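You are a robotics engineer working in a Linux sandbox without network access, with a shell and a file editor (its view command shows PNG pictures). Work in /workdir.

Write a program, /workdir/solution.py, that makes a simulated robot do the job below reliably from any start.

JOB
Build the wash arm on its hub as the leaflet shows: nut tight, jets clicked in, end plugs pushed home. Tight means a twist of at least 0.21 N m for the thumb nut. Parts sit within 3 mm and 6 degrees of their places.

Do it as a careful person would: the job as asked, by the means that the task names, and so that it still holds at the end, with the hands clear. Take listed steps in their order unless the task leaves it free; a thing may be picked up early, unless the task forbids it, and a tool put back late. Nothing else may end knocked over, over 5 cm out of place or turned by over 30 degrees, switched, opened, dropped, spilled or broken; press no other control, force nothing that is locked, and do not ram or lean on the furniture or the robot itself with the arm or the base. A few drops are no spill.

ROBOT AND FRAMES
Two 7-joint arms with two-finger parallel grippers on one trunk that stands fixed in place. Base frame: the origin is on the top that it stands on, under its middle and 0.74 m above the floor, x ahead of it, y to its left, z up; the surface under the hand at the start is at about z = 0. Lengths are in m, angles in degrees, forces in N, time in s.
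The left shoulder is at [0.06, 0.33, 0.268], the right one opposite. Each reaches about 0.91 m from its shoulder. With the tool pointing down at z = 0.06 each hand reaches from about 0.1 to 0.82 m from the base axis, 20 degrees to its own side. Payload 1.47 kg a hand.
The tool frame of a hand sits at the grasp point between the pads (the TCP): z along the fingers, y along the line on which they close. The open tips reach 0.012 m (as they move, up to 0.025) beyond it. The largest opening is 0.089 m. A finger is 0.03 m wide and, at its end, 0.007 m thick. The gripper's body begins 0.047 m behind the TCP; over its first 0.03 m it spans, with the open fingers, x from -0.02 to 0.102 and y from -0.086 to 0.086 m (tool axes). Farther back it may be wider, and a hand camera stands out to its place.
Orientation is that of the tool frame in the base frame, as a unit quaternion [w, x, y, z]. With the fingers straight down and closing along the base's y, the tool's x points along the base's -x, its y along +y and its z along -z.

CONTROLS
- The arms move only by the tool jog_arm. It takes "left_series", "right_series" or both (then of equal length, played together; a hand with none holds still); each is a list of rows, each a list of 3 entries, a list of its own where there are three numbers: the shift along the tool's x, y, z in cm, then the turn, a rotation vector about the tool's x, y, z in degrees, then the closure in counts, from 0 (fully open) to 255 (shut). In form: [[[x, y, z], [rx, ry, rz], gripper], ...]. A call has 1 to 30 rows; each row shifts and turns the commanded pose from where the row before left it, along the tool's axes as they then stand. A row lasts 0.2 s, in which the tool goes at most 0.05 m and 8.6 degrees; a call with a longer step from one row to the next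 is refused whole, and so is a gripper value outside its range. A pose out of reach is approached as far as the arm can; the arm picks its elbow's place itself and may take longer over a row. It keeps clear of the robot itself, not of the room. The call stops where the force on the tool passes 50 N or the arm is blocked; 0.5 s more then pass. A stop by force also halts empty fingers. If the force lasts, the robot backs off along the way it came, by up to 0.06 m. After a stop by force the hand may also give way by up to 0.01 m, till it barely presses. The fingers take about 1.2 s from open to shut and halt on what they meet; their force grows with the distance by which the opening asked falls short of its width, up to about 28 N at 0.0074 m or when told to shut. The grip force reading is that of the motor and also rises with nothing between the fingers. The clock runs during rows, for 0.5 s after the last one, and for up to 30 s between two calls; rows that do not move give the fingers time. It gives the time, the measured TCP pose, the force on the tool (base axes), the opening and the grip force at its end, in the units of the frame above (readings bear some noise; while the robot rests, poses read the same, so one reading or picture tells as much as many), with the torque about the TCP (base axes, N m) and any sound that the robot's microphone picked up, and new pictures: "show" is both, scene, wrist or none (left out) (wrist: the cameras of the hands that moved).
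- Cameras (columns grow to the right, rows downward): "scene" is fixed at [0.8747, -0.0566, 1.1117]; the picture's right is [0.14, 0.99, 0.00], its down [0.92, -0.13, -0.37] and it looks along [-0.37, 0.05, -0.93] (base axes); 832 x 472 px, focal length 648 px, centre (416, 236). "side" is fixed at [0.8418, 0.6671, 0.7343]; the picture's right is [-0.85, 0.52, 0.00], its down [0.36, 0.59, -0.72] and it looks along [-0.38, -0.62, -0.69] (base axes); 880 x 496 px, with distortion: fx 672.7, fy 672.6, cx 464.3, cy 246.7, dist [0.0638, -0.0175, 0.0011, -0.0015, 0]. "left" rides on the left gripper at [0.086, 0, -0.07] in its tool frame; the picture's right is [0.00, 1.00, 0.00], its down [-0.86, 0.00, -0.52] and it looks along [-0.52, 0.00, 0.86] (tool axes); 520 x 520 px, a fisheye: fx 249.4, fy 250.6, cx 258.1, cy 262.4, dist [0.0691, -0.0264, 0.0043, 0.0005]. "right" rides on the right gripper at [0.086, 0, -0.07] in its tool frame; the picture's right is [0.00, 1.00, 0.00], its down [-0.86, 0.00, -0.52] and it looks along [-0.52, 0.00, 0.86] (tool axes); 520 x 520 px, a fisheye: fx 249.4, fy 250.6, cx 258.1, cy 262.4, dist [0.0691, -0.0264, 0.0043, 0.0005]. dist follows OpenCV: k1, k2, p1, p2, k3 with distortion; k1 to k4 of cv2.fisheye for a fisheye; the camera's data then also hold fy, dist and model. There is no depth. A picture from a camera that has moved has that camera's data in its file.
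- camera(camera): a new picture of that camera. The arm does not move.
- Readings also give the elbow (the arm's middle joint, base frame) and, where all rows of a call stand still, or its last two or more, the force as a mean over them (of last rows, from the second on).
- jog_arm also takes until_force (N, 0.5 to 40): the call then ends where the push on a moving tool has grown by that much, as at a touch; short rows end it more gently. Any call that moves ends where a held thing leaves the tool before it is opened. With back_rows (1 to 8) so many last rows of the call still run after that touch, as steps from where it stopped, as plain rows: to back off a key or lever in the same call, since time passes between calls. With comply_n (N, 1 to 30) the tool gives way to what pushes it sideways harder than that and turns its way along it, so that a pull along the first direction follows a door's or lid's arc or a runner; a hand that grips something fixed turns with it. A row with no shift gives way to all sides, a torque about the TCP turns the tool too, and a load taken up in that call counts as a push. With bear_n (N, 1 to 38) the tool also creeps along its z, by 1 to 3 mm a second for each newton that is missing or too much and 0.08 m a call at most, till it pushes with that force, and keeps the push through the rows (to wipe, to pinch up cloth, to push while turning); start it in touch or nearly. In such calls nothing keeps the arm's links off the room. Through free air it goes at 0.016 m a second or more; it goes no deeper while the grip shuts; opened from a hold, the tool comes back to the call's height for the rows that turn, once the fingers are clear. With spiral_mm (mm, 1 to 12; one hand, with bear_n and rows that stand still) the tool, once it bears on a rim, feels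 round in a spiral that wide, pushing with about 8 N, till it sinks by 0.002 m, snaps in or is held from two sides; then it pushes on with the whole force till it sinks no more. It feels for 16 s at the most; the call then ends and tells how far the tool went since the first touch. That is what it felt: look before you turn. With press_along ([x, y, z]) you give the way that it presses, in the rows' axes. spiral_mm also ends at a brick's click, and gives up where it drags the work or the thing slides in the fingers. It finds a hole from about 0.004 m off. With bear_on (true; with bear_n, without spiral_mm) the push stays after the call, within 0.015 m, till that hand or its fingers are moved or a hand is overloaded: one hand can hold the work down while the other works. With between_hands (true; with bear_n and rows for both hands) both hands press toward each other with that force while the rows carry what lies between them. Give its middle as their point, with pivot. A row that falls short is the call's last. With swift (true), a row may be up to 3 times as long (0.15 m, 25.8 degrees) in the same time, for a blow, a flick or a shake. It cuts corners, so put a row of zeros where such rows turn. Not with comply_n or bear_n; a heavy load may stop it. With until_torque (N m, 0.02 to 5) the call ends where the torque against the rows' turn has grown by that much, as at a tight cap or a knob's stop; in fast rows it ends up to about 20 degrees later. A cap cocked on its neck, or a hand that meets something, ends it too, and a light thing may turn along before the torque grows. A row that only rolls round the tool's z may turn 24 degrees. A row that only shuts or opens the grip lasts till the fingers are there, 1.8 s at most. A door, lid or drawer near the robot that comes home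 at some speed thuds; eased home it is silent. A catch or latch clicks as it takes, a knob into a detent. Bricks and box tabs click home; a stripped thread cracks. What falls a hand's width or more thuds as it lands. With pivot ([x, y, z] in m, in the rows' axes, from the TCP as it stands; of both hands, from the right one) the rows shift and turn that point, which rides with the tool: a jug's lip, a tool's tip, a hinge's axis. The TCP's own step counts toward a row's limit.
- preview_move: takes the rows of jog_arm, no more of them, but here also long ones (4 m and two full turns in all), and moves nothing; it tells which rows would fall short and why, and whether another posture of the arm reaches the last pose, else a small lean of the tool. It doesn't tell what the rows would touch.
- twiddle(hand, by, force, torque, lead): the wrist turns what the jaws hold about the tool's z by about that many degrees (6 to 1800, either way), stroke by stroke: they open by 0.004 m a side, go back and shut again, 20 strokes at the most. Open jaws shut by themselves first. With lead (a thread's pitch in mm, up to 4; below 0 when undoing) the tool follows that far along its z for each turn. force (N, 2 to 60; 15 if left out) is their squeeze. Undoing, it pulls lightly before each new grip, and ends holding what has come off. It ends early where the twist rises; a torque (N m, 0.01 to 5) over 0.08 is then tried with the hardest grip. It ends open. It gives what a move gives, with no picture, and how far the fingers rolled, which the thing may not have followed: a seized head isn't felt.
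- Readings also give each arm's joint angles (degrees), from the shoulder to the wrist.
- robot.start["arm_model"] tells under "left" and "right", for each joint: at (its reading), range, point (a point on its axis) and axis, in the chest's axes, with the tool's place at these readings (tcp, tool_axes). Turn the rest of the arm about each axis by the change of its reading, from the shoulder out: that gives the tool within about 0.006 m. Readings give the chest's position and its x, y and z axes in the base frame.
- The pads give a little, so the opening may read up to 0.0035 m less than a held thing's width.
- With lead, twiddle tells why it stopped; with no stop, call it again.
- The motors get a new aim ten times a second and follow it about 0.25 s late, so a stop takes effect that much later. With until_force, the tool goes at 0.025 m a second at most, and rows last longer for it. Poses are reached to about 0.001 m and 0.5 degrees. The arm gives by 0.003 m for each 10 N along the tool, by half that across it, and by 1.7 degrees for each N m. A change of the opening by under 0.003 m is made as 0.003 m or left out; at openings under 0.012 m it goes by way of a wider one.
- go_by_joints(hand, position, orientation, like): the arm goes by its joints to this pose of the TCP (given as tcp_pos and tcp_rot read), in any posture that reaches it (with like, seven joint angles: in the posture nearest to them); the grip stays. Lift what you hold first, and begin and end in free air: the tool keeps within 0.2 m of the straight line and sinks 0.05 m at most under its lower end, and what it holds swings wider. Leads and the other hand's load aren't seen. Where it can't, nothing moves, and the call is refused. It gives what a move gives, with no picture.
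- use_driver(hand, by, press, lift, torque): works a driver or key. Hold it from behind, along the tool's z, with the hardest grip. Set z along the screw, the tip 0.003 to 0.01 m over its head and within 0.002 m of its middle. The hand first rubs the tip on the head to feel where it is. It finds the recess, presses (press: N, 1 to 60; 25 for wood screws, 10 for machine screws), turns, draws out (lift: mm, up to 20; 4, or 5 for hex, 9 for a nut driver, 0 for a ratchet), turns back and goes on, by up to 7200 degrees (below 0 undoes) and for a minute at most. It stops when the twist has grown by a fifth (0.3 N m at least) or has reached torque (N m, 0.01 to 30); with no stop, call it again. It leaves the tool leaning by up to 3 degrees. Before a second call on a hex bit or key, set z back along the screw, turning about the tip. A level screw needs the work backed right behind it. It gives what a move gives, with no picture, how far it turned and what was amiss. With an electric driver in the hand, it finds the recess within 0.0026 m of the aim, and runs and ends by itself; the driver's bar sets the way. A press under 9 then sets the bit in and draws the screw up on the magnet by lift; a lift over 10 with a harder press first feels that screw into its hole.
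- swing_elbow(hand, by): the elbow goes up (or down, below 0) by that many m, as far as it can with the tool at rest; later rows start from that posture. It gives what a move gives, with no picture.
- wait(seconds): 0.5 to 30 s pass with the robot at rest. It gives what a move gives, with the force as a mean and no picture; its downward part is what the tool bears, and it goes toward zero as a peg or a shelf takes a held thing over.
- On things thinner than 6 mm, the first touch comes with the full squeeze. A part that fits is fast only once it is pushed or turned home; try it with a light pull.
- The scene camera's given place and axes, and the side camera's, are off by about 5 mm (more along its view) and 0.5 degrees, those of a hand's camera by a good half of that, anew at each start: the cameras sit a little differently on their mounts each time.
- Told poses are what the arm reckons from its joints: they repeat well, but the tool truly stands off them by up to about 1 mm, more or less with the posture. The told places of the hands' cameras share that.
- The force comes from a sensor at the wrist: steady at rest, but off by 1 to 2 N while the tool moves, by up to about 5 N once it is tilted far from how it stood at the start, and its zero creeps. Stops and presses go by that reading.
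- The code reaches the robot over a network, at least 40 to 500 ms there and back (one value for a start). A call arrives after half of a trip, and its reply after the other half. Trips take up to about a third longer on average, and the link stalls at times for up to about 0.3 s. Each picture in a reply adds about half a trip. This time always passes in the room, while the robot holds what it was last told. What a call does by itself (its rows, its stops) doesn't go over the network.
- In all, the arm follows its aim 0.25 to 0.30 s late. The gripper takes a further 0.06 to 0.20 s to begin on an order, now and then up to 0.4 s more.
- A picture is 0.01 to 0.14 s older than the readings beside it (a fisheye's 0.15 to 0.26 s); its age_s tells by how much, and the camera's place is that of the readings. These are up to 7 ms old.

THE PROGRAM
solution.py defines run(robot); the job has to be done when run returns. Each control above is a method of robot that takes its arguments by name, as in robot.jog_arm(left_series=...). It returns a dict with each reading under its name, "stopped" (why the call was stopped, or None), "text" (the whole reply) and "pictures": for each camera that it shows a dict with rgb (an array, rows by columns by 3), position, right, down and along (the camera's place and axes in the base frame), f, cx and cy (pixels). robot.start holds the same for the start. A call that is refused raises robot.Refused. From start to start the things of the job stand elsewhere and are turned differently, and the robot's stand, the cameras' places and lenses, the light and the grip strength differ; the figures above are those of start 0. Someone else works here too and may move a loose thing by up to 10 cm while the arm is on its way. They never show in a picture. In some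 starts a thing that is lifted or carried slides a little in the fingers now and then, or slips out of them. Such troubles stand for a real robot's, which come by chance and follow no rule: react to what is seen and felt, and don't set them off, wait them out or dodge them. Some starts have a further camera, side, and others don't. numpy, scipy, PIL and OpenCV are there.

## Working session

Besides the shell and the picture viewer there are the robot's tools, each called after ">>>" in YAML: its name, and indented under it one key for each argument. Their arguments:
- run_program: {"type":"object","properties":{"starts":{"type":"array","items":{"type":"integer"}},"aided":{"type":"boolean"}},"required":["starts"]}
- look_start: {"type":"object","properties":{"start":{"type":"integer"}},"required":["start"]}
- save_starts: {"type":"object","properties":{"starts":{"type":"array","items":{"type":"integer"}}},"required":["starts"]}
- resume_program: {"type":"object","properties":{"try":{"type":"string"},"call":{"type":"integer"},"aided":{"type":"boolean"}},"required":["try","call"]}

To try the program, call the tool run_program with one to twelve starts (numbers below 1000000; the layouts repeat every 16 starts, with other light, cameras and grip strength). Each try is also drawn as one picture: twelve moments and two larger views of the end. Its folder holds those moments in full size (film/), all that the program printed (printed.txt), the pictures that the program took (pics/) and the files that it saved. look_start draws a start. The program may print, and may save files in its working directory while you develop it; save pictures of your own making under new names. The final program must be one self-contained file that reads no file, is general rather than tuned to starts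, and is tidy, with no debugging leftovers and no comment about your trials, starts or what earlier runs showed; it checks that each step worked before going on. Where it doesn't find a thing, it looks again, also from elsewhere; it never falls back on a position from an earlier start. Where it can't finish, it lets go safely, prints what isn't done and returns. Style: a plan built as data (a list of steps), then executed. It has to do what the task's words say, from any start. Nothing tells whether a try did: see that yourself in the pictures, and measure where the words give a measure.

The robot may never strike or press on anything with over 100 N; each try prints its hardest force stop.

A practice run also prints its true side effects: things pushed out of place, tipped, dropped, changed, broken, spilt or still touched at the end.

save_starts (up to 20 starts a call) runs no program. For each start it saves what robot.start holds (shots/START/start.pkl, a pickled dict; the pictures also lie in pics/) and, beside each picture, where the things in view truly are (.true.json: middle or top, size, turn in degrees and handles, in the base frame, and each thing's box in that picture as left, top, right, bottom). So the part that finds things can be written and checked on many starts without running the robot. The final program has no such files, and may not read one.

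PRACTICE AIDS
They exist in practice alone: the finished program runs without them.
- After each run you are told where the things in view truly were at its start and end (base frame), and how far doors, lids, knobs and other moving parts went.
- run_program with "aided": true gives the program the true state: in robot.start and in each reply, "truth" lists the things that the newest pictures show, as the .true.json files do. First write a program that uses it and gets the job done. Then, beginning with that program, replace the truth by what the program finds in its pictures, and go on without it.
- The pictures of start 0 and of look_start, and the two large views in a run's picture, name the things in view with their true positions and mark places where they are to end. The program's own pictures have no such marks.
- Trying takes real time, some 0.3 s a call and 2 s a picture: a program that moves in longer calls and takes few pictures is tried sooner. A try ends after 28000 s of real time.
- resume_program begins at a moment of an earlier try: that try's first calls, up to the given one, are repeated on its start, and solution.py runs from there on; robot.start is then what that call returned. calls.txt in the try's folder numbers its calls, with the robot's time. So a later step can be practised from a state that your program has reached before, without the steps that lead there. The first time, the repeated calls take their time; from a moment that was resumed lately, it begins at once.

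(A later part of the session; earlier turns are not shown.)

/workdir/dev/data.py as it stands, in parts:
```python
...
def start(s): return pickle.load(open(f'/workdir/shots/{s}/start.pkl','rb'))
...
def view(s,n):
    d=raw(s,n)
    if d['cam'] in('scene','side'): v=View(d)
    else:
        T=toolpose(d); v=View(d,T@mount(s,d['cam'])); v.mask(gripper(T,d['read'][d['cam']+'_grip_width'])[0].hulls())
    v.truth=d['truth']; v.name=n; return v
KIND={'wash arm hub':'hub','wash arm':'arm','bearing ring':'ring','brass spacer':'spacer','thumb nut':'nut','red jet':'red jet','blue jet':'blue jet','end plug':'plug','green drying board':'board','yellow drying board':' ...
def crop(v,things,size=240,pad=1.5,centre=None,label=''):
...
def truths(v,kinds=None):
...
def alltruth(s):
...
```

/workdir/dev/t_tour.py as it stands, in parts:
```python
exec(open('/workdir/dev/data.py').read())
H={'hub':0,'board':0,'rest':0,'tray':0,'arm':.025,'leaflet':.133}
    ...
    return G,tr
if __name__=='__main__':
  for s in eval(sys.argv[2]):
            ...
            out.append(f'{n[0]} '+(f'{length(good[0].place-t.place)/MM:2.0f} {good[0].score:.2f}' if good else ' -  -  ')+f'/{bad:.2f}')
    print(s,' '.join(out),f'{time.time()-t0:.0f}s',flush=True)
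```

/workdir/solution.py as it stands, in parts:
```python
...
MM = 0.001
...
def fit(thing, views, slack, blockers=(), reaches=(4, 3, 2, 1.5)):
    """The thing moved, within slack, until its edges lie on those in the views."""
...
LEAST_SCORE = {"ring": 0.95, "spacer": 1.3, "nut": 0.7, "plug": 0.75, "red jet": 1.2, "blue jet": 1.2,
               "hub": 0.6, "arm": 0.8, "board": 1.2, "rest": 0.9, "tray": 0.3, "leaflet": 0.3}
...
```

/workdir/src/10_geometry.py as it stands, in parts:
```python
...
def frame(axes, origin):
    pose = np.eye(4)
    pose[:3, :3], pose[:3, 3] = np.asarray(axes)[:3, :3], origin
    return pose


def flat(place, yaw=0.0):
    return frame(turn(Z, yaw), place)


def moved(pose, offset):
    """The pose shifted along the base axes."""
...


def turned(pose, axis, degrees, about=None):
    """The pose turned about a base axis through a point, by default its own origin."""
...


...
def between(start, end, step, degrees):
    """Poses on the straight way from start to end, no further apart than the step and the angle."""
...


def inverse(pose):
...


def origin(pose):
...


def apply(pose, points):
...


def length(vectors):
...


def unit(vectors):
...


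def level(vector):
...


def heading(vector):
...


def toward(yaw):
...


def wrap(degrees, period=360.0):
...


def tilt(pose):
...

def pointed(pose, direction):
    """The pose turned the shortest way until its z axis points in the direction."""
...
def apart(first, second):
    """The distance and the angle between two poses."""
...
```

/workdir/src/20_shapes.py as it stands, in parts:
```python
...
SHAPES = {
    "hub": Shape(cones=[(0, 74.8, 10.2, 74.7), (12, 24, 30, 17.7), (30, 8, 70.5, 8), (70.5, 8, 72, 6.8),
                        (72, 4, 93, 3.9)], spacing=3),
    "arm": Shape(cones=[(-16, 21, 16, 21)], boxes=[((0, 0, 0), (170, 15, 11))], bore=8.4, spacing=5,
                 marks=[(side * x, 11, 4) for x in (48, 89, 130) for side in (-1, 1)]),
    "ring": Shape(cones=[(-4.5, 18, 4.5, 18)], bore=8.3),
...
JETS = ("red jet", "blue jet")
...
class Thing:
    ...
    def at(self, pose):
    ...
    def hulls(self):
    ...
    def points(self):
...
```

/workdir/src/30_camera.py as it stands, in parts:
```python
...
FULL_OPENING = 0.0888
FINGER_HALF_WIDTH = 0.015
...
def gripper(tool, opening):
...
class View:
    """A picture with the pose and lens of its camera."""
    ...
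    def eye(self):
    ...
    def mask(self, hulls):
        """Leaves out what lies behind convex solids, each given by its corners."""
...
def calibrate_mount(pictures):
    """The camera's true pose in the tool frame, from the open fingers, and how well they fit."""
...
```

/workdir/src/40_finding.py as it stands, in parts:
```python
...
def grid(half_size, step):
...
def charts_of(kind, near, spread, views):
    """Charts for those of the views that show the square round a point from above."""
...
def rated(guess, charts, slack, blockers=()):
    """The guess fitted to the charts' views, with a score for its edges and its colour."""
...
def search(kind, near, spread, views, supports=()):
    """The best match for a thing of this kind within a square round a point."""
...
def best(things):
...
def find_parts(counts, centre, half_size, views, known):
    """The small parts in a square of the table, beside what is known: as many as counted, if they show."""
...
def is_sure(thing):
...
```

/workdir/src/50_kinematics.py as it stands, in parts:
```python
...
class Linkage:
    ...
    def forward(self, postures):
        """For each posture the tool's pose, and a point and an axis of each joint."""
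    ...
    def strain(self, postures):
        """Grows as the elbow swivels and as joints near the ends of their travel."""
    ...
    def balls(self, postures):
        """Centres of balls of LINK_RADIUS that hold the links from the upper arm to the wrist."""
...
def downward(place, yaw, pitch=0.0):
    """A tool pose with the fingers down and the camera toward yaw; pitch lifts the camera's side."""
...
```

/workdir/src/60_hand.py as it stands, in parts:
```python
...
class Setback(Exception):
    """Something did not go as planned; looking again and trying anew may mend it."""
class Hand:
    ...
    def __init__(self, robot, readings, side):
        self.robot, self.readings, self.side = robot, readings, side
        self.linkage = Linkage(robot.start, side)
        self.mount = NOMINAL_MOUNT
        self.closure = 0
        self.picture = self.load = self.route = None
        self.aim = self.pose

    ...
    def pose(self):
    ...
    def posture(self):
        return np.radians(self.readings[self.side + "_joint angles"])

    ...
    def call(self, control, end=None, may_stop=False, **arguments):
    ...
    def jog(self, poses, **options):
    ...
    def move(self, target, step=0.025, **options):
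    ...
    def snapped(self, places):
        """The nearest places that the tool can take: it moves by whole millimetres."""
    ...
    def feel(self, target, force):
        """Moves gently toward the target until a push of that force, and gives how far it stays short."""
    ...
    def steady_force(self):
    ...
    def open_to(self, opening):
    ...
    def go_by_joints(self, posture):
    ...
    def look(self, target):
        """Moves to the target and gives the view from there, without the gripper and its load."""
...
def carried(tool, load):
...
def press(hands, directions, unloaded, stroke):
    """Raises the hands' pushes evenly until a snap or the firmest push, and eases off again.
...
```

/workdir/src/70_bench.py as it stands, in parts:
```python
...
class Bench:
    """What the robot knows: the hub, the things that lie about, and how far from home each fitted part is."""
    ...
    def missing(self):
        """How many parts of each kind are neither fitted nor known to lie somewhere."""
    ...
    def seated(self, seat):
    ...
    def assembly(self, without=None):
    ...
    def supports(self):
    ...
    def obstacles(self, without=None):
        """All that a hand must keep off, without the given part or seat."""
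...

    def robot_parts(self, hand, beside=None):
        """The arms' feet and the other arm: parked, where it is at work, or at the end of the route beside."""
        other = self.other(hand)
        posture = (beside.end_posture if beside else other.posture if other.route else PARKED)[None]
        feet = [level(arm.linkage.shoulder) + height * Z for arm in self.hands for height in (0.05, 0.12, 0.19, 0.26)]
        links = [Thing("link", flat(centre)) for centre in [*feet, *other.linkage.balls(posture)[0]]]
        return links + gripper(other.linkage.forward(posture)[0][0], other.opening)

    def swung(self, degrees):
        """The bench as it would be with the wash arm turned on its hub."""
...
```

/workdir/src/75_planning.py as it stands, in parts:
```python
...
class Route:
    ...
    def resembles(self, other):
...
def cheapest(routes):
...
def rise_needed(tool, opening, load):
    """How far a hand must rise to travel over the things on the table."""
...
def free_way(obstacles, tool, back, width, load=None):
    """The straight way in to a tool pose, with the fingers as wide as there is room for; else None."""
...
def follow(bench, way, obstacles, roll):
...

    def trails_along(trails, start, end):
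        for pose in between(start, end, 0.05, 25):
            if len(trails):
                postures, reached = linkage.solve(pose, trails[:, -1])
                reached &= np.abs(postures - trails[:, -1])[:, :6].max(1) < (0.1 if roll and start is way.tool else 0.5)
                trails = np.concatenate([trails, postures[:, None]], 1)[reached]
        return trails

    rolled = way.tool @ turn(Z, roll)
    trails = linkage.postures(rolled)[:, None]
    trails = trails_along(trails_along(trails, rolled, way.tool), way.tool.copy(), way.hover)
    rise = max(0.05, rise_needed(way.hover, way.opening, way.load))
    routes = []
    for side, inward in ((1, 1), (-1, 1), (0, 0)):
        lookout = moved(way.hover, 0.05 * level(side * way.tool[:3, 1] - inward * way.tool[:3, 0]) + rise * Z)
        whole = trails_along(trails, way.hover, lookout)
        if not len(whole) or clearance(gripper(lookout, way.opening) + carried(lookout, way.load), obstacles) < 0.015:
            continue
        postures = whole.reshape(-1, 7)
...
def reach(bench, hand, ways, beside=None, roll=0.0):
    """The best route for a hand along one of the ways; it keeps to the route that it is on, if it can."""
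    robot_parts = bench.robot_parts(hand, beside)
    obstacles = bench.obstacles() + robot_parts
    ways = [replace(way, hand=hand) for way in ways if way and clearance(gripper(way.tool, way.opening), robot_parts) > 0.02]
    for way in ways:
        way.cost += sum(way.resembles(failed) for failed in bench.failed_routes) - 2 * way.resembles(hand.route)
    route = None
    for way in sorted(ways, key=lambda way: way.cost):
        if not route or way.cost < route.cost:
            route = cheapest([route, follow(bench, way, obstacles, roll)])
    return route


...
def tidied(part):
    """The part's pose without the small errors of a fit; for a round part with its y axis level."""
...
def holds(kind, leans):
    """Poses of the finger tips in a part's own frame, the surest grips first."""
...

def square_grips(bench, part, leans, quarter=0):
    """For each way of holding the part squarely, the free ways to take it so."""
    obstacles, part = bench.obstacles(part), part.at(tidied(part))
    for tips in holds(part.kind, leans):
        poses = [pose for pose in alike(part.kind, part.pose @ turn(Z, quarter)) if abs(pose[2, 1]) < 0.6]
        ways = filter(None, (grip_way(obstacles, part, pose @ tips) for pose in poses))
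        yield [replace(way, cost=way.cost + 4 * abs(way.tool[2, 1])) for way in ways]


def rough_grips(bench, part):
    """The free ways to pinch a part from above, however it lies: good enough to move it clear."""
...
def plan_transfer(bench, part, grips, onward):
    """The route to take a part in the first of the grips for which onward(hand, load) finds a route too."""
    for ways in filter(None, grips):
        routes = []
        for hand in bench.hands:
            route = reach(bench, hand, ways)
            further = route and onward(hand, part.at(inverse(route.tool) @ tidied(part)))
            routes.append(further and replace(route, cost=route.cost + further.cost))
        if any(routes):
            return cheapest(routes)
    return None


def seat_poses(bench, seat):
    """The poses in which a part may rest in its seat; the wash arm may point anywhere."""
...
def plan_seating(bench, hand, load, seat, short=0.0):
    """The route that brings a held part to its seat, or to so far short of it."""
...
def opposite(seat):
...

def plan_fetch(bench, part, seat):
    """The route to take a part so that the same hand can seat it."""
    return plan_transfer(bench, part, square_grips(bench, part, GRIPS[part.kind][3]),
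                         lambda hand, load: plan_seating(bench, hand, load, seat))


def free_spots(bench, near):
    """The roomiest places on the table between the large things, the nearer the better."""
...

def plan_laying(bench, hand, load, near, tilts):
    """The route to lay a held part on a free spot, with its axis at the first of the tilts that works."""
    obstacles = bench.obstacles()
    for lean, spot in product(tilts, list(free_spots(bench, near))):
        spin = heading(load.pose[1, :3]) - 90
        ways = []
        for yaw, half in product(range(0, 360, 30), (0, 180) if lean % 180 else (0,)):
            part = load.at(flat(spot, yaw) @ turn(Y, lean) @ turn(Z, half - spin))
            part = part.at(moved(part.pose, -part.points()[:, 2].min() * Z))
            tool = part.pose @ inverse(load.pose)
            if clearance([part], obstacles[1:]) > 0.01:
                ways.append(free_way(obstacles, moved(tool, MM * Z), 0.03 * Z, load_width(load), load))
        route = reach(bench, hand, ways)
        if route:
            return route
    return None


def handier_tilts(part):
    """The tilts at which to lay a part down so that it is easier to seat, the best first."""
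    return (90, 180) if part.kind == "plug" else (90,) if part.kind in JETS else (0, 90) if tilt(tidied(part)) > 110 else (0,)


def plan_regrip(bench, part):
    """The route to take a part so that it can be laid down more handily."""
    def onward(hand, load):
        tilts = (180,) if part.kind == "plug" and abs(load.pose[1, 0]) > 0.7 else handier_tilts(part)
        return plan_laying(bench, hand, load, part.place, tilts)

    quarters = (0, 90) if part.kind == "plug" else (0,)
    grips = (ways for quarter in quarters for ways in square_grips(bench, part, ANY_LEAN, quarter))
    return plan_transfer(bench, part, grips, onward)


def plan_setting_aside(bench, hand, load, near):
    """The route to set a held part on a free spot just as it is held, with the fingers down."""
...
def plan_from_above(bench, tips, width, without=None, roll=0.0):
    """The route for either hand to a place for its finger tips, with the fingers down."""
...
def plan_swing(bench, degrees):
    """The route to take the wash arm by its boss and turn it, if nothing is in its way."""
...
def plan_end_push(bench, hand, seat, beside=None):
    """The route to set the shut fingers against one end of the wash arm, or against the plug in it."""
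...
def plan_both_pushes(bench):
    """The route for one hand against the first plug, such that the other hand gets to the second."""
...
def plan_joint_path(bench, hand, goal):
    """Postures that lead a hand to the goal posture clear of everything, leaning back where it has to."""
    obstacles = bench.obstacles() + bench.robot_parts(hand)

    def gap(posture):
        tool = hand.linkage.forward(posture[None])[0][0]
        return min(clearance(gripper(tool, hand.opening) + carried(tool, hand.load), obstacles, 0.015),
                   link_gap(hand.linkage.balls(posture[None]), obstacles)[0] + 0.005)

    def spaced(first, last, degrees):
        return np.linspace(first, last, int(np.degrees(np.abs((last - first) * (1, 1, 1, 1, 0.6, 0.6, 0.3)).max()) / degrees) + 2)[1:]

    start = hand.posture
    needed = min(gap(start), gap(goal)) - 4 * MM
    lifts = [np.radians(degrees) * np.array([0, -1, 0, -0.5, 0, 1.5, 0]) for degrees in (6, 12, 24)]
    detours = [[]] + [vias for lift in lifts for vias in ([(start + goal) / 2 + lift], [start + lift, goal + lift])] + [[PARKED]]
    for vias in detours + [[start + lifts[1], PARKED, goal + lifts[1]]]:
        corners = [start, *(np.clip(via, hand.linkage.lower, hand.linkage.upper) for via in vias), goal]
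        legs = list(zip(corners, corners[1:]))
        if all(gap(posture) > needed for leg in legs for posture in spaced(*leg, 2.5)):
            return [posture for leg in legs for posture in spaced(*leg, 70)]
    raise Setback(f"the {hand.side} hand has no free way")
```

```bash
cd /workdir; cat > dev/ed.py <<'E'
import glob
def sub(n,a,b,all=False):
    f=glob.glob(f'/workdir/src/{n}_*.py')[0] if isinstance(n,int) else n
    s=open(f).read(); assert a in s,(f,a); assert all or s.count(a)==1,('many',f,a); open(f,'w').write(s.replace(a,b))
def redef(n,name,text):
    """replace a top-level def/class"""
    import re
    f=glob.glob(f'/workdir/src/{n}_*.py')[0]; s=open(f).read()
    m=re.search(r'^(def|class) '+name+r'\b.*?\n\n\n',s,re.S|re.M); assert m,name
    open(f,'w').write(s[:m.start()]+(text.strip('\n')+'\n\n\n' if text.strip() else '')+s[m.end():])
E
python3 - <<'E'
exec(open('dev/ed.py').read())
sub(70,'''    def robot_parts(self, hand, beside=None):
        """The arms' feet and the other arm: parked, where it is at work, or at the end of the route beside."""
        other = self.other(hand)
        posture = (beside.end_posture if beside else other.posture if other.route else PARKED)[None]
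''','''    def robot_parts(self, other, posture):
        """The feet of both arms, and the other hand's arm in the given posture."""
''')
sub(70,'other.linkage.balls(posture)[0]','other.linkage.balls(posture[None])[0]')
sub(70,'other.linkage.forward(posture)[0][0]','other.linkage.forward(posture[None])[0][0]')
sub(75,'''    robot_parts = bench.robot_parts(hand, beside)
''','''    other = bench.other(hand)
    robot_parts = bench.robot_parts(other, beside.end_posture if beside else other.posture if other.route else PARKED)
''')
sub(75,'bench.robot_parts(hand)','bench.robot_parts(bench.other(hand), bench.other(hand).posture)')
sub(75,'def trails_along(trails, start, end):','def trails_along(trails, start, end, jump=0.5):')
sub(75,'(0.1 if roll and start is way.tool else 0.5)','jump')
sub(75,'trails_along(trails_along(trails, rolled, way.tool), way.tool.copy(), way.hover)','trails_along(trails_along(trails, rolled, way.tool, 0.2), way.tool, way.hover)')
sub(60,'self.picture = self.load = self.route = None','self.picture = self.load = self.route = self.taking_route = None')
E
cat > src/80_looking.py <<'E'
# ---------------------------------------------------------------- getting about

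def leave(hand):
    """Draws a hand back along its route and lifts it to travelling height."""
    route, hand.route = hand.route, None
    poses = []
    if route:
        remaining = (origin(route.hover) - origin(hand.aim)) @ unit(route.back)
        poses += between(hand.aim, moved(hand.aim, remaining * unit(route.back)), 0.012, 8) * int(remaining > MM)
    last = ([hand.aim] + poses)[-1]
    rise = rise_needed(last, hand.opening, hand.load)
    poses += between(last, moved(last, rise * Z), 0.025, 8) * int(rise > 3 * MM)
    if poses:
        hand.jog(poses)


def go(bench, hand, posture):
    leave(hand)
    if np.abs(posture - hand.posture).max() > 0.1:
        for waypoint in plan_joint_path(bench, hand, posture):
            hand.go_by_joints(waypoint)


def start_on(bench, route):
    """Brings a hand to the lookout of a route; the other hand makes way unless it is at work."""
    hand, other = route.hand, bench.other(route.hand)
    if not other.route:
        go(bench, other, PARKED)
    leave(hand)
    if not hand.load:
        hand.open_to(route.opening)
    go(bench, hand, route.posture)
    hand.route = route
    return hand


def approach(bench, plan, refresh):
    """Brings a hand to the hover pose of a planned route, looking and planning anew on the way."""
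    def planned():
        route = plan()
        if not route:
            raise Setback("no hand can get there")
        return route

    route = planned()
    for _ in range(4):
        hand, views = start_on(bench, route), []
        for stage in ("lookout", "hover"):
            views.append(hand.look(getattr(route, stage)))
            refresh(hand, views)
            route = planned()
            if not route.resembles(hand.route):
                break
            hand.route = route
        else:
            if not hand.load:
                hand.open_to(route.opening)
            hand.move(route.hover)
            if any(apart(hand.pose, route.hover) > (3 * MM, 2)):
                raise Setback("the arm fell short of its pose")
            return hand
        leave(hand)
    raise Setback("things do not stay where they were seen")


# ---------------------------------------------------------------- keeping track of things

# The height of each large thing's origin, and the middles of the strips of the table where it may stand.
LARGE_THINGS = {"leaflet": (0.136, (0.2,)), "tray": (0, (0.25,)), "board": (0, (0.35, 0.6)), "rest": (0, (0.35, 0.6)),
                "hub": (0, (0.35, 0.6)), "arm": (0.025, (0.35, 0.6))}
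GOOD_FIT, LEAST_FIT = 0.5, 0.3


def look_round(hand):
    """Views from high over the table, with the camera on three sides; they also calibrate its mount."""
    yaw = -22 * np.sign(hand.linkage.shoulder[1])
    place = level(hand.linkage.shoulder) + 0.38 * toward(yaw) + 0.38 * Z
    hand.open_to(FULL_OPENING)
    views, pictures = [], []
    for roll in (-60, 0, 60):
        postures = hand.linkage.postures(downward(place, yaw + roll))
        hand.go_by_joints(postures[hand.linkage.strain(postures).argmin()])
        views.append(hand.look(hand.aim))
        pictures.append(hand.picture)
    mount = calibrate_mount(pictures)[0]
    for view in views:
        view.pose = view.pose @ inverse(hand.mount) @ mount
    hand.mount = mount
    hand.go_by_joints(PARKED)
    return views


def get_ready(bench):
    for hand in sorted(bench.hands, key=lambda hand: hand.pose[1, 3] * hand.linkage.shoulder[1]):
        if hand.pose[2, 3] < 0.34:
            hand.move(moved(hand.aim, (0.34 - hand.pose[2, 3]) * Z))
        look_round(hand)


def find_large_things(bench):
    """Finds the large things with one camera after another, beginning with another one each time."""
    def fixed_view(camera):
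        return [View(bench.hands[0].call("camera", bench.hands[0].aim, camera=camera)["pictures"][camera])]

    for hand in bench.hands:
        go(bench, hand, PARKED)
    sources = [(fixed_view, "scene")] + [(look_round, hand) for hand in reversed(bench.hands)]
    sources += [(fixed_view, "side")] * ("side" in bench.robot.start["pictures"])
    first = bench.surveys % 3 == 2
    kinds = [kind for kind in LARGE_THINGS if kind != "arm" or ARM not in bench.short]
    found = {kind: Thing(kind, np.eye(4)) for kind in kinds}
    for take_views, source in sources[first:] + sources[:first]:
        views = take_views(source)
        for kind in kinds:
            if not is_sure(found[kind]):
                height, strips = LARGE_THINGS[kind]
                tiles = product(strips, np.arange(-0.875, 0.7, 0.25), [height])
                found[kind] = best([found[kind]] + [search(kind, np.array(tile), 0.13, views) for tile in tiles])
        if all(map(is_sure, found.values())):
            break
    unseen = [kind for kind in kinds if not is_sure(found[kind]) and kind in ("hub", "arm", "board")]
    if unseen:
        raise Setback("no camera shows the " + " or the ".join(unseen))
    hub = found.pop("hub")
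    bench.hub = hub.at(frame(bench.hub.pose if bench.hub else np.eye(4), hub.place))
    bench.things = list(found.values())


def views_of(bench, place, height=0.11):
    """Two views of a place on the table from a hand over it; none if it is out of reach."""
    tools = [downward(level(place) - 0.03 * toward(yaw) + height * Z, yaw) for yaw in range(0, 360, 45)]
    ways = [free_way(bench.obstacles(), tool, 0.03 * Z, FULL_OPENING - 14 * MM) for tool in tools]
    route = cheapest(reach(bench, hand, ways) for hand in bench.hands)
    if not route:
        return []
    hand = start_on(bench, route)
    views = [hand.look(route.lookout), hand.look(route.hover)]
    leave(hand)
    return views


def add_parts(bench, counts, centre, half_size, views):
    for view in views:
        view.mask(hull for part in bench.assembly()[1:] for hull in part.hulls())
    if views:
        bench.things += find_parts(counts, centre, half_size, views, bench.things + [bench.hub])


def refit_board(bench, views):
    board = bench.known("board")[0]
    found = fit(board, views, LEVEL_SLACK, reaches=WIDE_REACHES)
    if found.score > GOOD_FIT:
        board.pose = found.pose


def survey(bench):
    """Finds anew all that lies on the table."""
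    find_large_things(bench)
    bench.surveys += 1
    if bench.missing():
        board = bench.known("board")[0]
        views = [view for x in (-0.06, 0.06) for view in views_of(bench, apply(board.pose, x * X))]
        board.pose = search("board", board.place, 0.1, views).pose
        refit_board(bench, views)
        add_parts(bench, bench.missing(), board.place, 0.24, views)


def seek(bench, kind):
    """Looks for a part farther and farther from where one was last seen."""
    board = bench.known("board")[0]
    near = bench.last_seen.get(kind, board.place)
    across = sorted((board.place[1], bench.hub.place[1]))
    places = [np.array((x, y, 0)) for x in (0.3, 0.45, 0.6) for y in np.arange(across[0] - 0.3, across[1] + 0.3, 0.18)]
    for place in [near] + sorted(places, key=lambda place: length(place - near)):
        add_parts(bench, bench.missing(), place, 0.15, views_of(bench, place, 0.13))
        if bench.known(kind):
            return bench.known(kind)
    raise Setback(f"no {kind} is to be seen")


def sight_part(bench, part, views):
    """Updates where a loose part lies, also if it has been moved some way."""
    if part.kind == "arm":
        guesses = [part, search("arm", part.place, 0.11, views)]
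        found = best(fit(guess, views, [5 * MM, 5 * MM, MM] + [0.05] * 3, reaches=WIDE_REACHES) for guess in guesses)
        others = [found] * int(found.score > LEAST_FIT)
    else:
        found = search(part.kind, part.place, 0.012, views, bench.supports())
        known = [thing for thing in bench.things if thing is not part] + bench.assembly()
        others = [found] if is_sure(found) else find_parts({part.kind: 1}, part.place, 0.13, views, known)
    if not others:
        raise Setback(f"the {part.kind} is not where it was")
    part.pose = others[0].pose
    bench.last_seen[part.kind] = part.place


def sight_hub(bench, views):
    """Updates the hub's place, and the turn of the wash arm on it."""
    believed = bench.seated(ARM) if ARM in bench.short else bench.hub
    blockers = bench.assembly(ARM)[1:]
    found = fit(believed, views, LEVEL_SLACK, blockers, WIDE_REACHES)
    if found.score < GOOD_FIT or len(views) == 1:
        found = best([found, fit(search(believed.kind, believed.place, 0.11, views), views, LEVEL_SLACK, blockers, WIDE_REACHES[1:])])
    if found.score < LEAST_FIT:
        raise Setback("the hub is not where it was")
    place_hub(bench, found)


def place_hub(bench, found):
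    yaw = heading(bench.hub.pose[:3, 0])
    swing = wrap(heading(found.pose[:3, 0]) - yaw, 180) * (found.kind == "arm")
    bench.hub = bench.hub.at(flat(level(found.place), yaw + swing))


def sight_seat(bench, seat, view):
    """Sharpens the hub's place by the edges near the mouth of a seat."""
    host = bench.hub if seat in SEATS[:4] else bench.seated(ARM)
    mouth = apply(bench.hub.pose @ seat.pose, (seat.mouth + SHAPES[seat.kind].points[:, 2].min()) * Z)
    blockers = [part for part in bench.assembly()[1:] if part.kind != host.kind]
    place_hub(bench, fit(host, [view], LEVEL_SLACK, blockers, focus=mouth))


def sight_load(hand):
    """Updates how the held part sits in the fingers, where it may have slid."""
    view, load = View(hand.picture, hand.mount), hand.load
    fingers = gripper(np.eye(4), hand.opening)[:1]
    slack = [2 * MM, FIXED, 0.1 * MM, FIXED, 0.02, 0.03 if load.kind == "arm" else FIXED]
    fits = []
    for aside, down, lean in product((0, -3, 3), (0, 3, 6), (0, -10, 10)):
        fits.append(fit(load.at(turned(moved(load.pose, np.array([aside, 0, down]) * MM), Y, lean)), [view], slack, fingers))
        fits[-1].score -= apart(fits[-1].pose, load.pose) @ (15, 0.006)
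    hand.load = best(fits)


def sits_in(bench, seat, views):
    part = bench.seated(seat)
    found = rated(part, charts_of(part.kind, part.place, 5 * MM, views), [MM, MM, 0.3 * MM] + [0.01] * 3, bench.assembly(seat))
    return found.score > 0.7 * LEAST_SCORE[part.kind] and apart(found.pose, part.pose)[0] < 3.5 * MM


def confirm(bench, seat, views):
    """Makes sure that a part sits in its seat, with a second look if the first leaves a doubt."""
    if not sits_in(bench, seat, views):
        views = views_of(bench, bench.seated(seat).place, 0.13)
        sight_hub(bench, views)
        if not any(sits_in(bench, seat, [view]) for view in views):
            bench.last_seen[seat.kind] = bench.seated(seat).place
            del bench.short[seat]
            raise Setback(f"the {seat.name} does not sit in its place")


E
cat > src/85_skills.py <<'E'
# ---------------------------------------------------------------- handling the parts

NUT_TORQUE, NUT_LEAD = 0.3, 1.25


def take(bench, part, plan):
    """Picks a loose part up by the route that plan gives, and gives the hand."""
    hand = approach(bench, plan, lambda hand, views: sight_part(bench, part, views))
    route = hand.taking_route = hand.route
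    if hand.feel(route.tool, 4) > 2.5 * MM:
        raise Setback(f"the fingers met something on their way to the {part.kind}")
    hand.open_to(0)
    if hand.opening < 5 * MM:
        raise Setback(f"the fingers missed the {part.kind}")
    held = inverse(hand.pose) @ tidied(part)
    bench.things.remove(part)
    hand.load = part.at(moved(held, -held[1, 3] * Y))
    leave(hand)
    return hand


def release(hand):
    """Lets go, draws back, and gives the view from the route's lookout."""
    route = hand.route
    hand.open_to(max(route.opening, hand.opening + 4 * MM))
    leave(hand)
    return hand.look(route.lookout)


def lay_down(bench, route):
    if not route:
        raise Setback("there is no room to lay the part down")
    hand = start_on(bench, route)
    hand.move(route.hover)
    hand.feel(moved(route.tool, -3 * MM * Z), 3)
    part = carried(hand.pose, hand.load)[0]
    bench.last_seen[part.kind] = part.place
    bench.things.append(part)
    sight_part(bench, part, [release(hand)])


def regrip(bench, part):
    """Lays an awkward part on a free spot: more handily if it can be held squarely, else as it comes."""
    def plan_pinch():
        return plan_transfer(bench, part, rough_grips(bench, part),
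                             lambda hand, load: plan_setting_aside(bench, hand, load, part.place))

    if plan_regrip(bench, part):
        hand = take(bench, part, lambda: plan_regrip(bench, part))
        lay_down(bench, plan_laying(bench, hand, hand.load, part))
    else:
        hand = take(bench, part, plan_pinch)
        lay_down(bench, plan_setting_aside(bench, hand, hand.load, part.place))


def swing_until(bench, feasible):
    """Turns the wash arm on its hub by the least angle that makes something feasible; False if none does."""
    if ARM not in bench.short:
        return False
    works = lru_cache(None)(lambda degrees: bool(feasible(bench.swung(degrees))))
    for margin, degrees in product((10, 0), sorted(range(-170, 171, 10), key=abs)[1:]):
        if all(works(degrees + error) for error in (0, -margin, margin)) and plan_swing(bench, degrees):
            hand = approach(bench, lambda: plan_swing(bench, degrees), lambda hand, views: sight_hub(bench, views))
            if hand.feel(hand.route.tool, 4) > 3 * MM:
                raise Setback("the fingers met something on their way to the boss")
            hand.open_to(0)
            hand.move(turned(hand.aim, Z, degrees))
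            bench.hub = bench.swung(degrees).hub
            hand.open_to(hand.route.opening)
            leave(hand)
            return True
    return False


def fetch(bench, seat):
    """Takes a part for the seat so that it can be seated, and gives the hand."""
    for _ in range(6):
        parts = sorted(bench.known(seat.kind) or seek(bench, seat.kind), key=lambda part: -tilt(tidied(part)))
        handy = [part for part in parts if plan_taking(bench, part)]
        for part in handy:
            if plan_fetch(bench, part, seat):
                hand = take(bench, part, lambda: plan_fetch(bench, part, seat))
                if abs(hand.opening - hand.taking_route.width) > 4 * MM:
                    raise Setback(f"the {part.kind} sits askew in the fingers")
                hand.load.pose = pointed(hand.load.pose, unit(hand.load.pose[:3, 2] * (1, 0, 1)))
                return hand
        if not (handy and swing_until(bench, lambda swung: plan_fetch(swung, handy[0], seat))):
            regrip(bench, parts[0])
    raise Setback(f"the {seat.kind} cannot be taken the right way")


def next_try(offsets, misses):
    """Of the offsets from where the mouth was seen, the index of the likeliest one after these misses."""
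    chances = np.exp(-length(offsets) / (1.0 * MM))
    for miss in misses:
        chances *= 1 - 0.98 * np.exp(-(length(offsets - miss) / (0.9 * MM)) ** 2)
    return chances.argmax()


def find_mouth(bench, hand, seat):
    """Starts the held part in its seat; where it meets the rim, it is lifted and tried close by.

    Gives the tool pose at which the part will rest, and the force reading in free air.
    """
    unloaded, misses = hand.steady_force(), []
    while len(misses) < 18:
        held = hand.pose @ hand.load.pose
        goal = min(seat_poses(bench, seat), key=lambda pose: apart(pose, held)[1])
        tool, outward = goal @ inverse(hand.load.pose), goal[:3, 2]
        to_mouth = (seat.mouth - seat.loose) * outward
        mouth = origin(tool) + to_mouth
        offsets = hand.snapped(mouth + grid(4 * MM, 0.5 * MM) @ goal[:3, :3].T) - mouth
        offsets -= np.outer(offsets @ outward, outward)
        offset = offsets[next_try(offsets, misses)]
        tool = moved(tool, offset)
        hand.move(moved(tool, (origin(hand.aim) - origin(tool)) @ outward * outward))
        hand.feel(moved(tool, to_mouth - 5 * MM * outward), 6)
        depth = (mouth - origin(hand.pose)) @ outward
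        if depth > 2.5 * MM:
            return tool, unloaded
        misses.append(offset)
        view = hand.look(moved(tool, to_mouth + (4 * MM - depth) * outward))
        sight_seat(bench, seat, view)
        if depth < -1.5 * MM:
            hand.load.pose = moved(hand.load.pose, depth * hand.load.pose[:3, 2])
        sight_load(hand)
    raise Setback(f"the {seat.name} does not go in")


def fit_part(bench, seat):
    """Fetches a part and sets it in its seat."""
    def refresh(hand, views):
        sight_hub(bench, views)
        sight_seat(bench, seat, views[-1])
        sight_load(hand)
        bench.last_seen[seat.kind] = origin(hand.pose)

    hand = fetch(bench, seat)
    approach(bench, lambda: plan_seating(bench, hand, hand.load, seat, 2 * MM), refresh)
    tool, unloaded = find_mouth(bench, hand, seat)
    if seat in PLUG_SEATS:
        helper, helper_unloaded = touch_end(bench, opposite(seat), lambda: plan_end_push(bench, bench.other(hand), opposite(seat)))
        inward = -bench.seated(seat).pose[:3, 2]
        press([hand, helper], [inward, -inward], [unloaded, helper_unloaded], 0.04)
        leave(helper)
    elif hand.feel(tool, 10) > 3 * MM:
        raise Setback(f"the {seat.name} jams on its way down")
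    bench.short[seat] = seat.loose
    if seat is ARM:
        place_hub(bench, carried(hand.pose, hand.load)[0])
    views = [release(hand)]
    sight_hub(bench, views)
    confirm(bench, seat, views)


def tighten(bench, seat):
    """Runs the nut down and twists it tight."""
    def refresh(hand, views):
        sight_hub(bench, views)
        sight_seat(bench, seat, views[-1])

    hand = approach(bench, lambda: plan_from_above(bench, bench.seated(seat).place - 3 * MM * Z, 0.032, seat), refresh)
    if hand.feel(hand.route.tool, 4) > 3 * MM:
        raise Setback("the fingers met something on their way to the nut")
    for _ in range(4):
        reply = hand.call("twiddle", may_stop=True, hand=hand.side, by=1080, force=25, torque=NUT_TORQUE, lead=NUT_LEAD)
        bench.short[seat] = max(0.1 * MM, bench.short[seat] - reply["fingers rolled"] / 360 * NUT_LEAD * MM)
        if "torque asked" in (reply["stopped"] or ""):
            confirm(bench, seat, [release(hand)])
            bench.short[seat] = 0.0
            return
    raise Setback("the nut does not come tight")


def click_in(bench, seat):
    """Presses a jet down with the shut fingers, leaning toward the hub so that the hub does not tip."""
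    hand = approach(bench, lambda: plan_from_above(bench, bench.seated(seat).place + 13 * MM * Z, 0),
                    lambda hand, views: sight_hub(bench, views))
    unloaded = hand.steady_force()
    if not 2 * MM < hand.feel(moved(hand.route.tool, -8 * MM * Z), 4) < 14 * MM:
        leave(hand)
        confirm(bench, seat, [])
        raise Setback(f"the fingers did not meet the {seat.name}")
    press([hand], [unit(1.8 * level(bench.hub.place - bench.seated(seat).place) - Z)], [unloaded], 0.018)
    bench.short[seat] = 0.0


def touch_end(bench, seat, plan):
    """Sets a hand's shut fingers against an end of the wash arm; gives the hand and its reading in free air."""
    hand = approach(bench, plan, lambda hand, views: sight_hub(bench, views))
    unloaded = hand.steady_force()
    hand.feel(moved(hand.route.tool, -5 * MM * bench.seated(seat).pose[:3, 2]), 2.5)
    return hand, unloaded


def push_plugs_home(bench, *seats):
    """Squeezes the wash arm lengthwise between both hands, one on each plug."""
    if not plan_both_pushes(bench):
        swing_until(bench, plan_both_pushes)
    first, first_unloaded = touch_end(bench, seats[0], lambda: plan_both_pushes(bench))
    second, second_unloaded = touch_end(bench, seats[1], lambda: plan_end_push(bench, bench.other(first), seats[1]))
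    press([first, second], [-bench.seated(seat).pose[:3, 2] for seat in seats], [first_unloaded, second_unloaded], 0.04)
    bench.short.update(dict.fromkeys(seats, 0.0))


def inspect(bench):
    """Looks along the finished wash arm for every part that can be seen on it."""
    for side in (0, 1):
        views = views_of(bench, bench.seated(JET_SEATS[2 + side]).place, 0.15)
        sight_hub(bench, views)
        for seat in [NUT] + (JET_SEATS + PLUG_SEATS)[side::2]:
            confirm(bench, seat, views)


def let_go(bench):
    """Frees both hands from whatever they are at, and lays down what they hold."""
    for hand in bench.hands:
        if hand.route:
            bench.failed_routes.append(hand.route)
            if not hand.load:
                hand.open_to(hand.route.opening)
        leave(hand)
    for hand in bench.hands:
        if hand.load:
            aside = hand.load.kind != "arm" and plan_setting_aside(bench, hand, hand.load, origin(hand.pose))
            lay_down(bench, aside or hand.taking_route)


def park(bench):
    for hand in bench.hands:
        go(bench, hand, PARKED)


E
cat > src/90_plan.py <<'E'
# ---------------------------------------------------------------- the plan

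@dataclass(eq=False)
class Step:
    """One step of the job; it is done while its seats are filled and, if it says so, home."""
    name: str
    action: callable
    seats: tuple = ()
    home: bool = False

    def holds_on(self, bench):
        return all(seat in bench.short and not (self.home and bench.short[seat]) for seat in self.seats)


PLAN = [
    Step("check the hand cameras", get_ready),
    Step("find the hub and the parts", survey),
    *(Step(f"fit the {seat.name}", fit_part, (seat,)) for seat in (RING, ARM, SPACER, NUT)),
    Step("tighten the thumb nut", tighten, (NUT,), home=True),
    *(Step(f"fit the {seat.name}", fit_part, (seat,)) for seat in JET_SEATS),
    *(Step(f"click in the {seat.name}", click_in, (seat,), home=True) for seat in JET_SEATS),
    *(Step(f"fit the {seat.name}", fit_part, (seat,)) for seat in PLUG_SEATS),
    Step("push both end plugs home", push_plugs_home, tuple(PLUG_SEATS), home=True),
    Step("look the wash arm over", inspect),
    Step("draw the hands clear", park),
]
TRIES_PER_STEP = 6


def attempt(name, action, *arguments):
    try:
        action(*arguments)
    except Setback as setback:
        print(f"Could not {name}: {setback}.")
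        return False
    return True


def carry_out(bench, step, look_first):
    if look_first and bench.hub:
        survey(bench)
    step.action(bench, *step.seats)
    for hand in bench.hands:
        leave(hand)


def run(robot):
    bench, finished, setbacks = Bench(robot), set(), Counter()
    worked = True
    while left := [step for step in PLAN if step not in finished or not step.holds_on(bench)]:
        step = left[0]
        if setbacks[step] == TRIES_PER_STEP:
            attempt("draw the hands clear", park, bench)
            print("Not done:", "; ".join(step.name for step in left[:-1]))
            return
        worked = attempt(step.name, carry_out, bench, step, not worked)
        if worked or step.seats and step.holds_on(bench):
            finished.add(step)
        if not worked:
            setbacks[step] += 1
            any(attempt("let go", let_go, bench) for _ in range(3))
    print("The wash arm is built.")
E
python3 - <<'E'
exec(open('dev/ed.py').read())
redef(75,'handier_tilts','''
def handier_tilts(part, load):
    """The tilts at which to lay a part down so that it is easier to seat, the best first."""
    if part.kind == "plug":
        return (180,) if abs(load.pose[1, 0]) > 0.7 else (90,)
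    return (90,) if part.kind in JETS else (0, 90) if tilt(tidied(part)) > 110 else (0,)
''')
sub(75,'''def plan_laying(bench, hand, load, near, tilts):
    """The route to lay a held part on a free spot, with its axis at the first of the tilts that works."""''','''def plan_laying(bench, hand, load, before):
    """The route to lay a held part on a free spot, more handily than it lay before."""''')
sub(75,'product(tilts, list(free_spots(bench, near)))','product(handier_tilts(before, load), free_spots(bench, before.place))')
redef(75,'plan_regrip','''
def plan_regrip(bench, part):
    """The route to take a part so that it can be laid down more handily."""
    quarters = (0, 90) if part.kind == "plug" else (0,)
    grips = (ways for quarter in quarters for ways in square_grips(bench, part, holds(part.kind, ANY_LEAN), quarter))
    return plan_transfer(bench, part, grips, lambda hand, load: plan_laying(bench, hand, load, part))
''')
redef(75,'plan_fetch','''
def seating_holds(kind):
    """The holds that leave a part free to go into its seat."""
    low, _, _, leans = GRIPS[kind]
    corners = [FINGER_HALF_WIDTH * X, -FINGER_HALF_WIDTH * X]
    return [tips for tips in holds(kind, leans) if apply(tips, corners)[:, 2].min() > (low - 8 * (kind == "nut")) * MM]


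def plan_taking(bench, part):
    """The route to take a part in a hold that suits its seat, wherever that is."""
    ways = [way for ways in square_grips(bench, part, seating_holds(part.kind)) for way in ways]
    return cheapest(reach(bench, hand, ways[:12]) for hand in bench.hands)


def plan_fetch(bench, part, seat):
    """The route to take a part so that the same hand can seat it."""
    return plan_transfer(bench, part, square_grips(bench, part, seating_holds(part.kind)),
                         lambda hand, load: plan_seating(bench, hand, load, seat))
''')
sub(75,'def square_grips(bench, part, leans, quarter=0):','def square_grips(bench, part, tip_poses, quarter=0):')
sub(75,'for tips in holds(part.kind, leans):','for tips in tip_poses:')
sub(85,'''def park(bench):
    for hand in bench.hands:
        go(bench, hand, PARKED)


''','')
sub(80,'''def start_on(''','''def park(bench):
    for hand in bench.hands:
        go(bench, hand, PARKED)


def start_on(''')
sub(80,'''    for hand in bench.hands:
        go(bench, hand, PARKED)
    sources''','''    park(bench)
    sources''')
E
cat > dev/t_plan.py <<'E'
exec(open('/workdir/dev/data.py').read())
class R: pass
def world(s):
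    f=f'/workdir/tmp/world{s}.pkl'
    r=R(); r.start=start(s); b=Bench(r)
    if not os.path.exists(f):
        T=truths(alltruth(s),['board','hub','rest','tray','leaflet','arm'])
        if not any(t.kind=='leaflet' for t in T): T+=truths([dict(name='wash arm leaflet',centre=[.097,-.661,.133],yaw=77,tilt=0)])
        bd=[t for t in T if t.kind=='board'][0]; V=[view(s,n) for n in('sv0','sv1')]
        T+=find_parts(Counter(x.kind for x in SEATS),bd.place,.26,V,T)
        pickle.dump([(t.kind,t.pose,t.score) for t in T],open(f,'wb'))
    T=[Thing(*t) for t in pickle.load(open(f,'rb'))]
    b.hub=[t.at(flat(t.place)) for t in T if t.kind=='hub'][0]; b.things=[t for t in T if t.kind!='hub']
    for h in b.hands: put(h,PARKED)
    return b
def put(h,q): h.readings[h.side+'_joint angles']=np.degrees(q)
def D(r): return '-' if not r else f'{r.hand.side[0]}{r.cost:.1f}'
def travel(b,r):
    o=b.other(r.hand); put(o,PARKED); r.hand.readings[r.hand.side+'_grip_width']=r.opening
    try: n=len(plan_joint_path(b,r.hand,r.posture))
    except Setback: n='X'
    put(r.hand,r.posture); return f'{D(r)}/{n}'
def swing(b,feas):
    works=lru_cache(None)(lambda d: bool(feas(b.swung(d))))
    for m,d in product((10,0),sorted(range(-170,171,10),key=abs)[1:]):
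        if all(works(d+e) for e in(0,-m,m)) and plan_swing(b,d):
            b.hub=b.swung(d).hub; print(f'SW{d}{"" if m else "!"}',end=' '); return True
if __name__=='__main__':
  for s in eval(sys.argv[1]):
    b=world(s); t0=time.time(); print(s,dict(b.missing()) or '',end=' ')
    for seat in SEATS:
        parts=sorted(b.known(seat.kind),key=lambda p:-tilt(tidied(p))); print('|',seat.kind[:3],end=' ')
        for _ in range(4):
            if not parts: break
            handy=[p for p in parts if plan_taking(b,p)]
            r,p=next(((r,p) for p in handy for r in [plan_fetch(b,p,seat)] if r),(None,None))
            if r:
                print(f't{tilt(tidied(p)):.0f}',travel(b,r),end=' '); b.things.remove(p); r.hand.load=p.at(inverse(r.tool)@tidied(p))
                r2=plan_seating(b,r.hand,r.hand.load,seat); print(travel(b,r2),end=' ',flush=True)
                if seat is ARM: place_hub(b,carried(r2.tool,r.hand.load)[0]); print(f'yaw{heading(b.hub.pose[:3,0]):.0f}',end=' ')
                r.hand.load=None; break
            if handy and ARM in b.short and swing(b,lambda w:plan_fetch(w,handy[0],seat)): continue
            p=parts[0]; r=plan_regrip(b,p); print(f'REGRIP(t{tilt(tidied(p)):.0f})',end='')
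            if r: load=p.at(inverse(r.tool)@tidied(p)); r2=plan_laying(b,r.hand,load,p)
            else:
                print('rough',end=''); r=plan_transfer(b,p,rough_grips(b,p),lambda h,l:plan_setting_aside(b,h,l,p.place))
                if not r: print(' FAIL',end=' '); b.things.remove(p); break
                load=p.at(inverse(r.tool)@tidied(p)); r2=plan_setting_aside(b,r.hand,load,p.place); print(f' w{r.width/MM:.0f} x{load.pose[0,3]/MM:.0f}',end='')
            p.pose=r2.tool@load.pose; print(' ',end='')
        b.short[seat]=0.
    if not plan_both_pushes(b): swing(b,plan_both_pushes)
    print('| push',D(plan_both_pushes(b)),f'{time.time()-t0:.0f}s',flush=True)
E
export OMP_NUM_THREADS=1 OPENBLAS_NUM_THREADS=1; timeout 500 python3 dev/t_plan.py '[4]' & timeout 500 python3 dev/t_plan.py '[3]' > tmp/o1 2>&1; wait; cat tmp/o1
```

```text
4  | rin t0 l0.9/1 l0.1/1 | arm t0 r0.8/1 r0.1/1 yaw0 | spa REGRIP(t0)rough w30 x-0 t0 r0.2/1 r0.1/1 | nut t8 l0.8/1 l0.2/1 | blu t0 l0.3/1 l0.2/1 | blu t0 l0.3/1 l0.2/1 | blu REGRIP(t16)rough w18 x0 t16 l1.0/1 l0.2/1 | blu t0 l0.3/1 l0.2/1 | red REGRIP(t166)rough w16 x0 REGRIP(t166) t90 l2.1/1 l1.5/1 | red REGRIP(t80) t90 r3.0/1 r2.3/2 | plu SW40 t97 l1.2/1 l0.4/1 | plu t90 r4.8/2 r2.2/2 | push l1.5 86s
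3  | rin t0 r1.1/2 r0.2/1 | arm t0 r0.7/1 r0.2/1 yaw-80 | spa REGRIP(t60)rough FAIL | nut t41 r1.4/1 r0.6/2 | blu t0 r0.5/1 r0.2/1 | blu t0 r0.4/1 r0.2/1 | blu REGRIP(t0)rough FAIL | blu t0 r0.3/1 r0.3/1 
```

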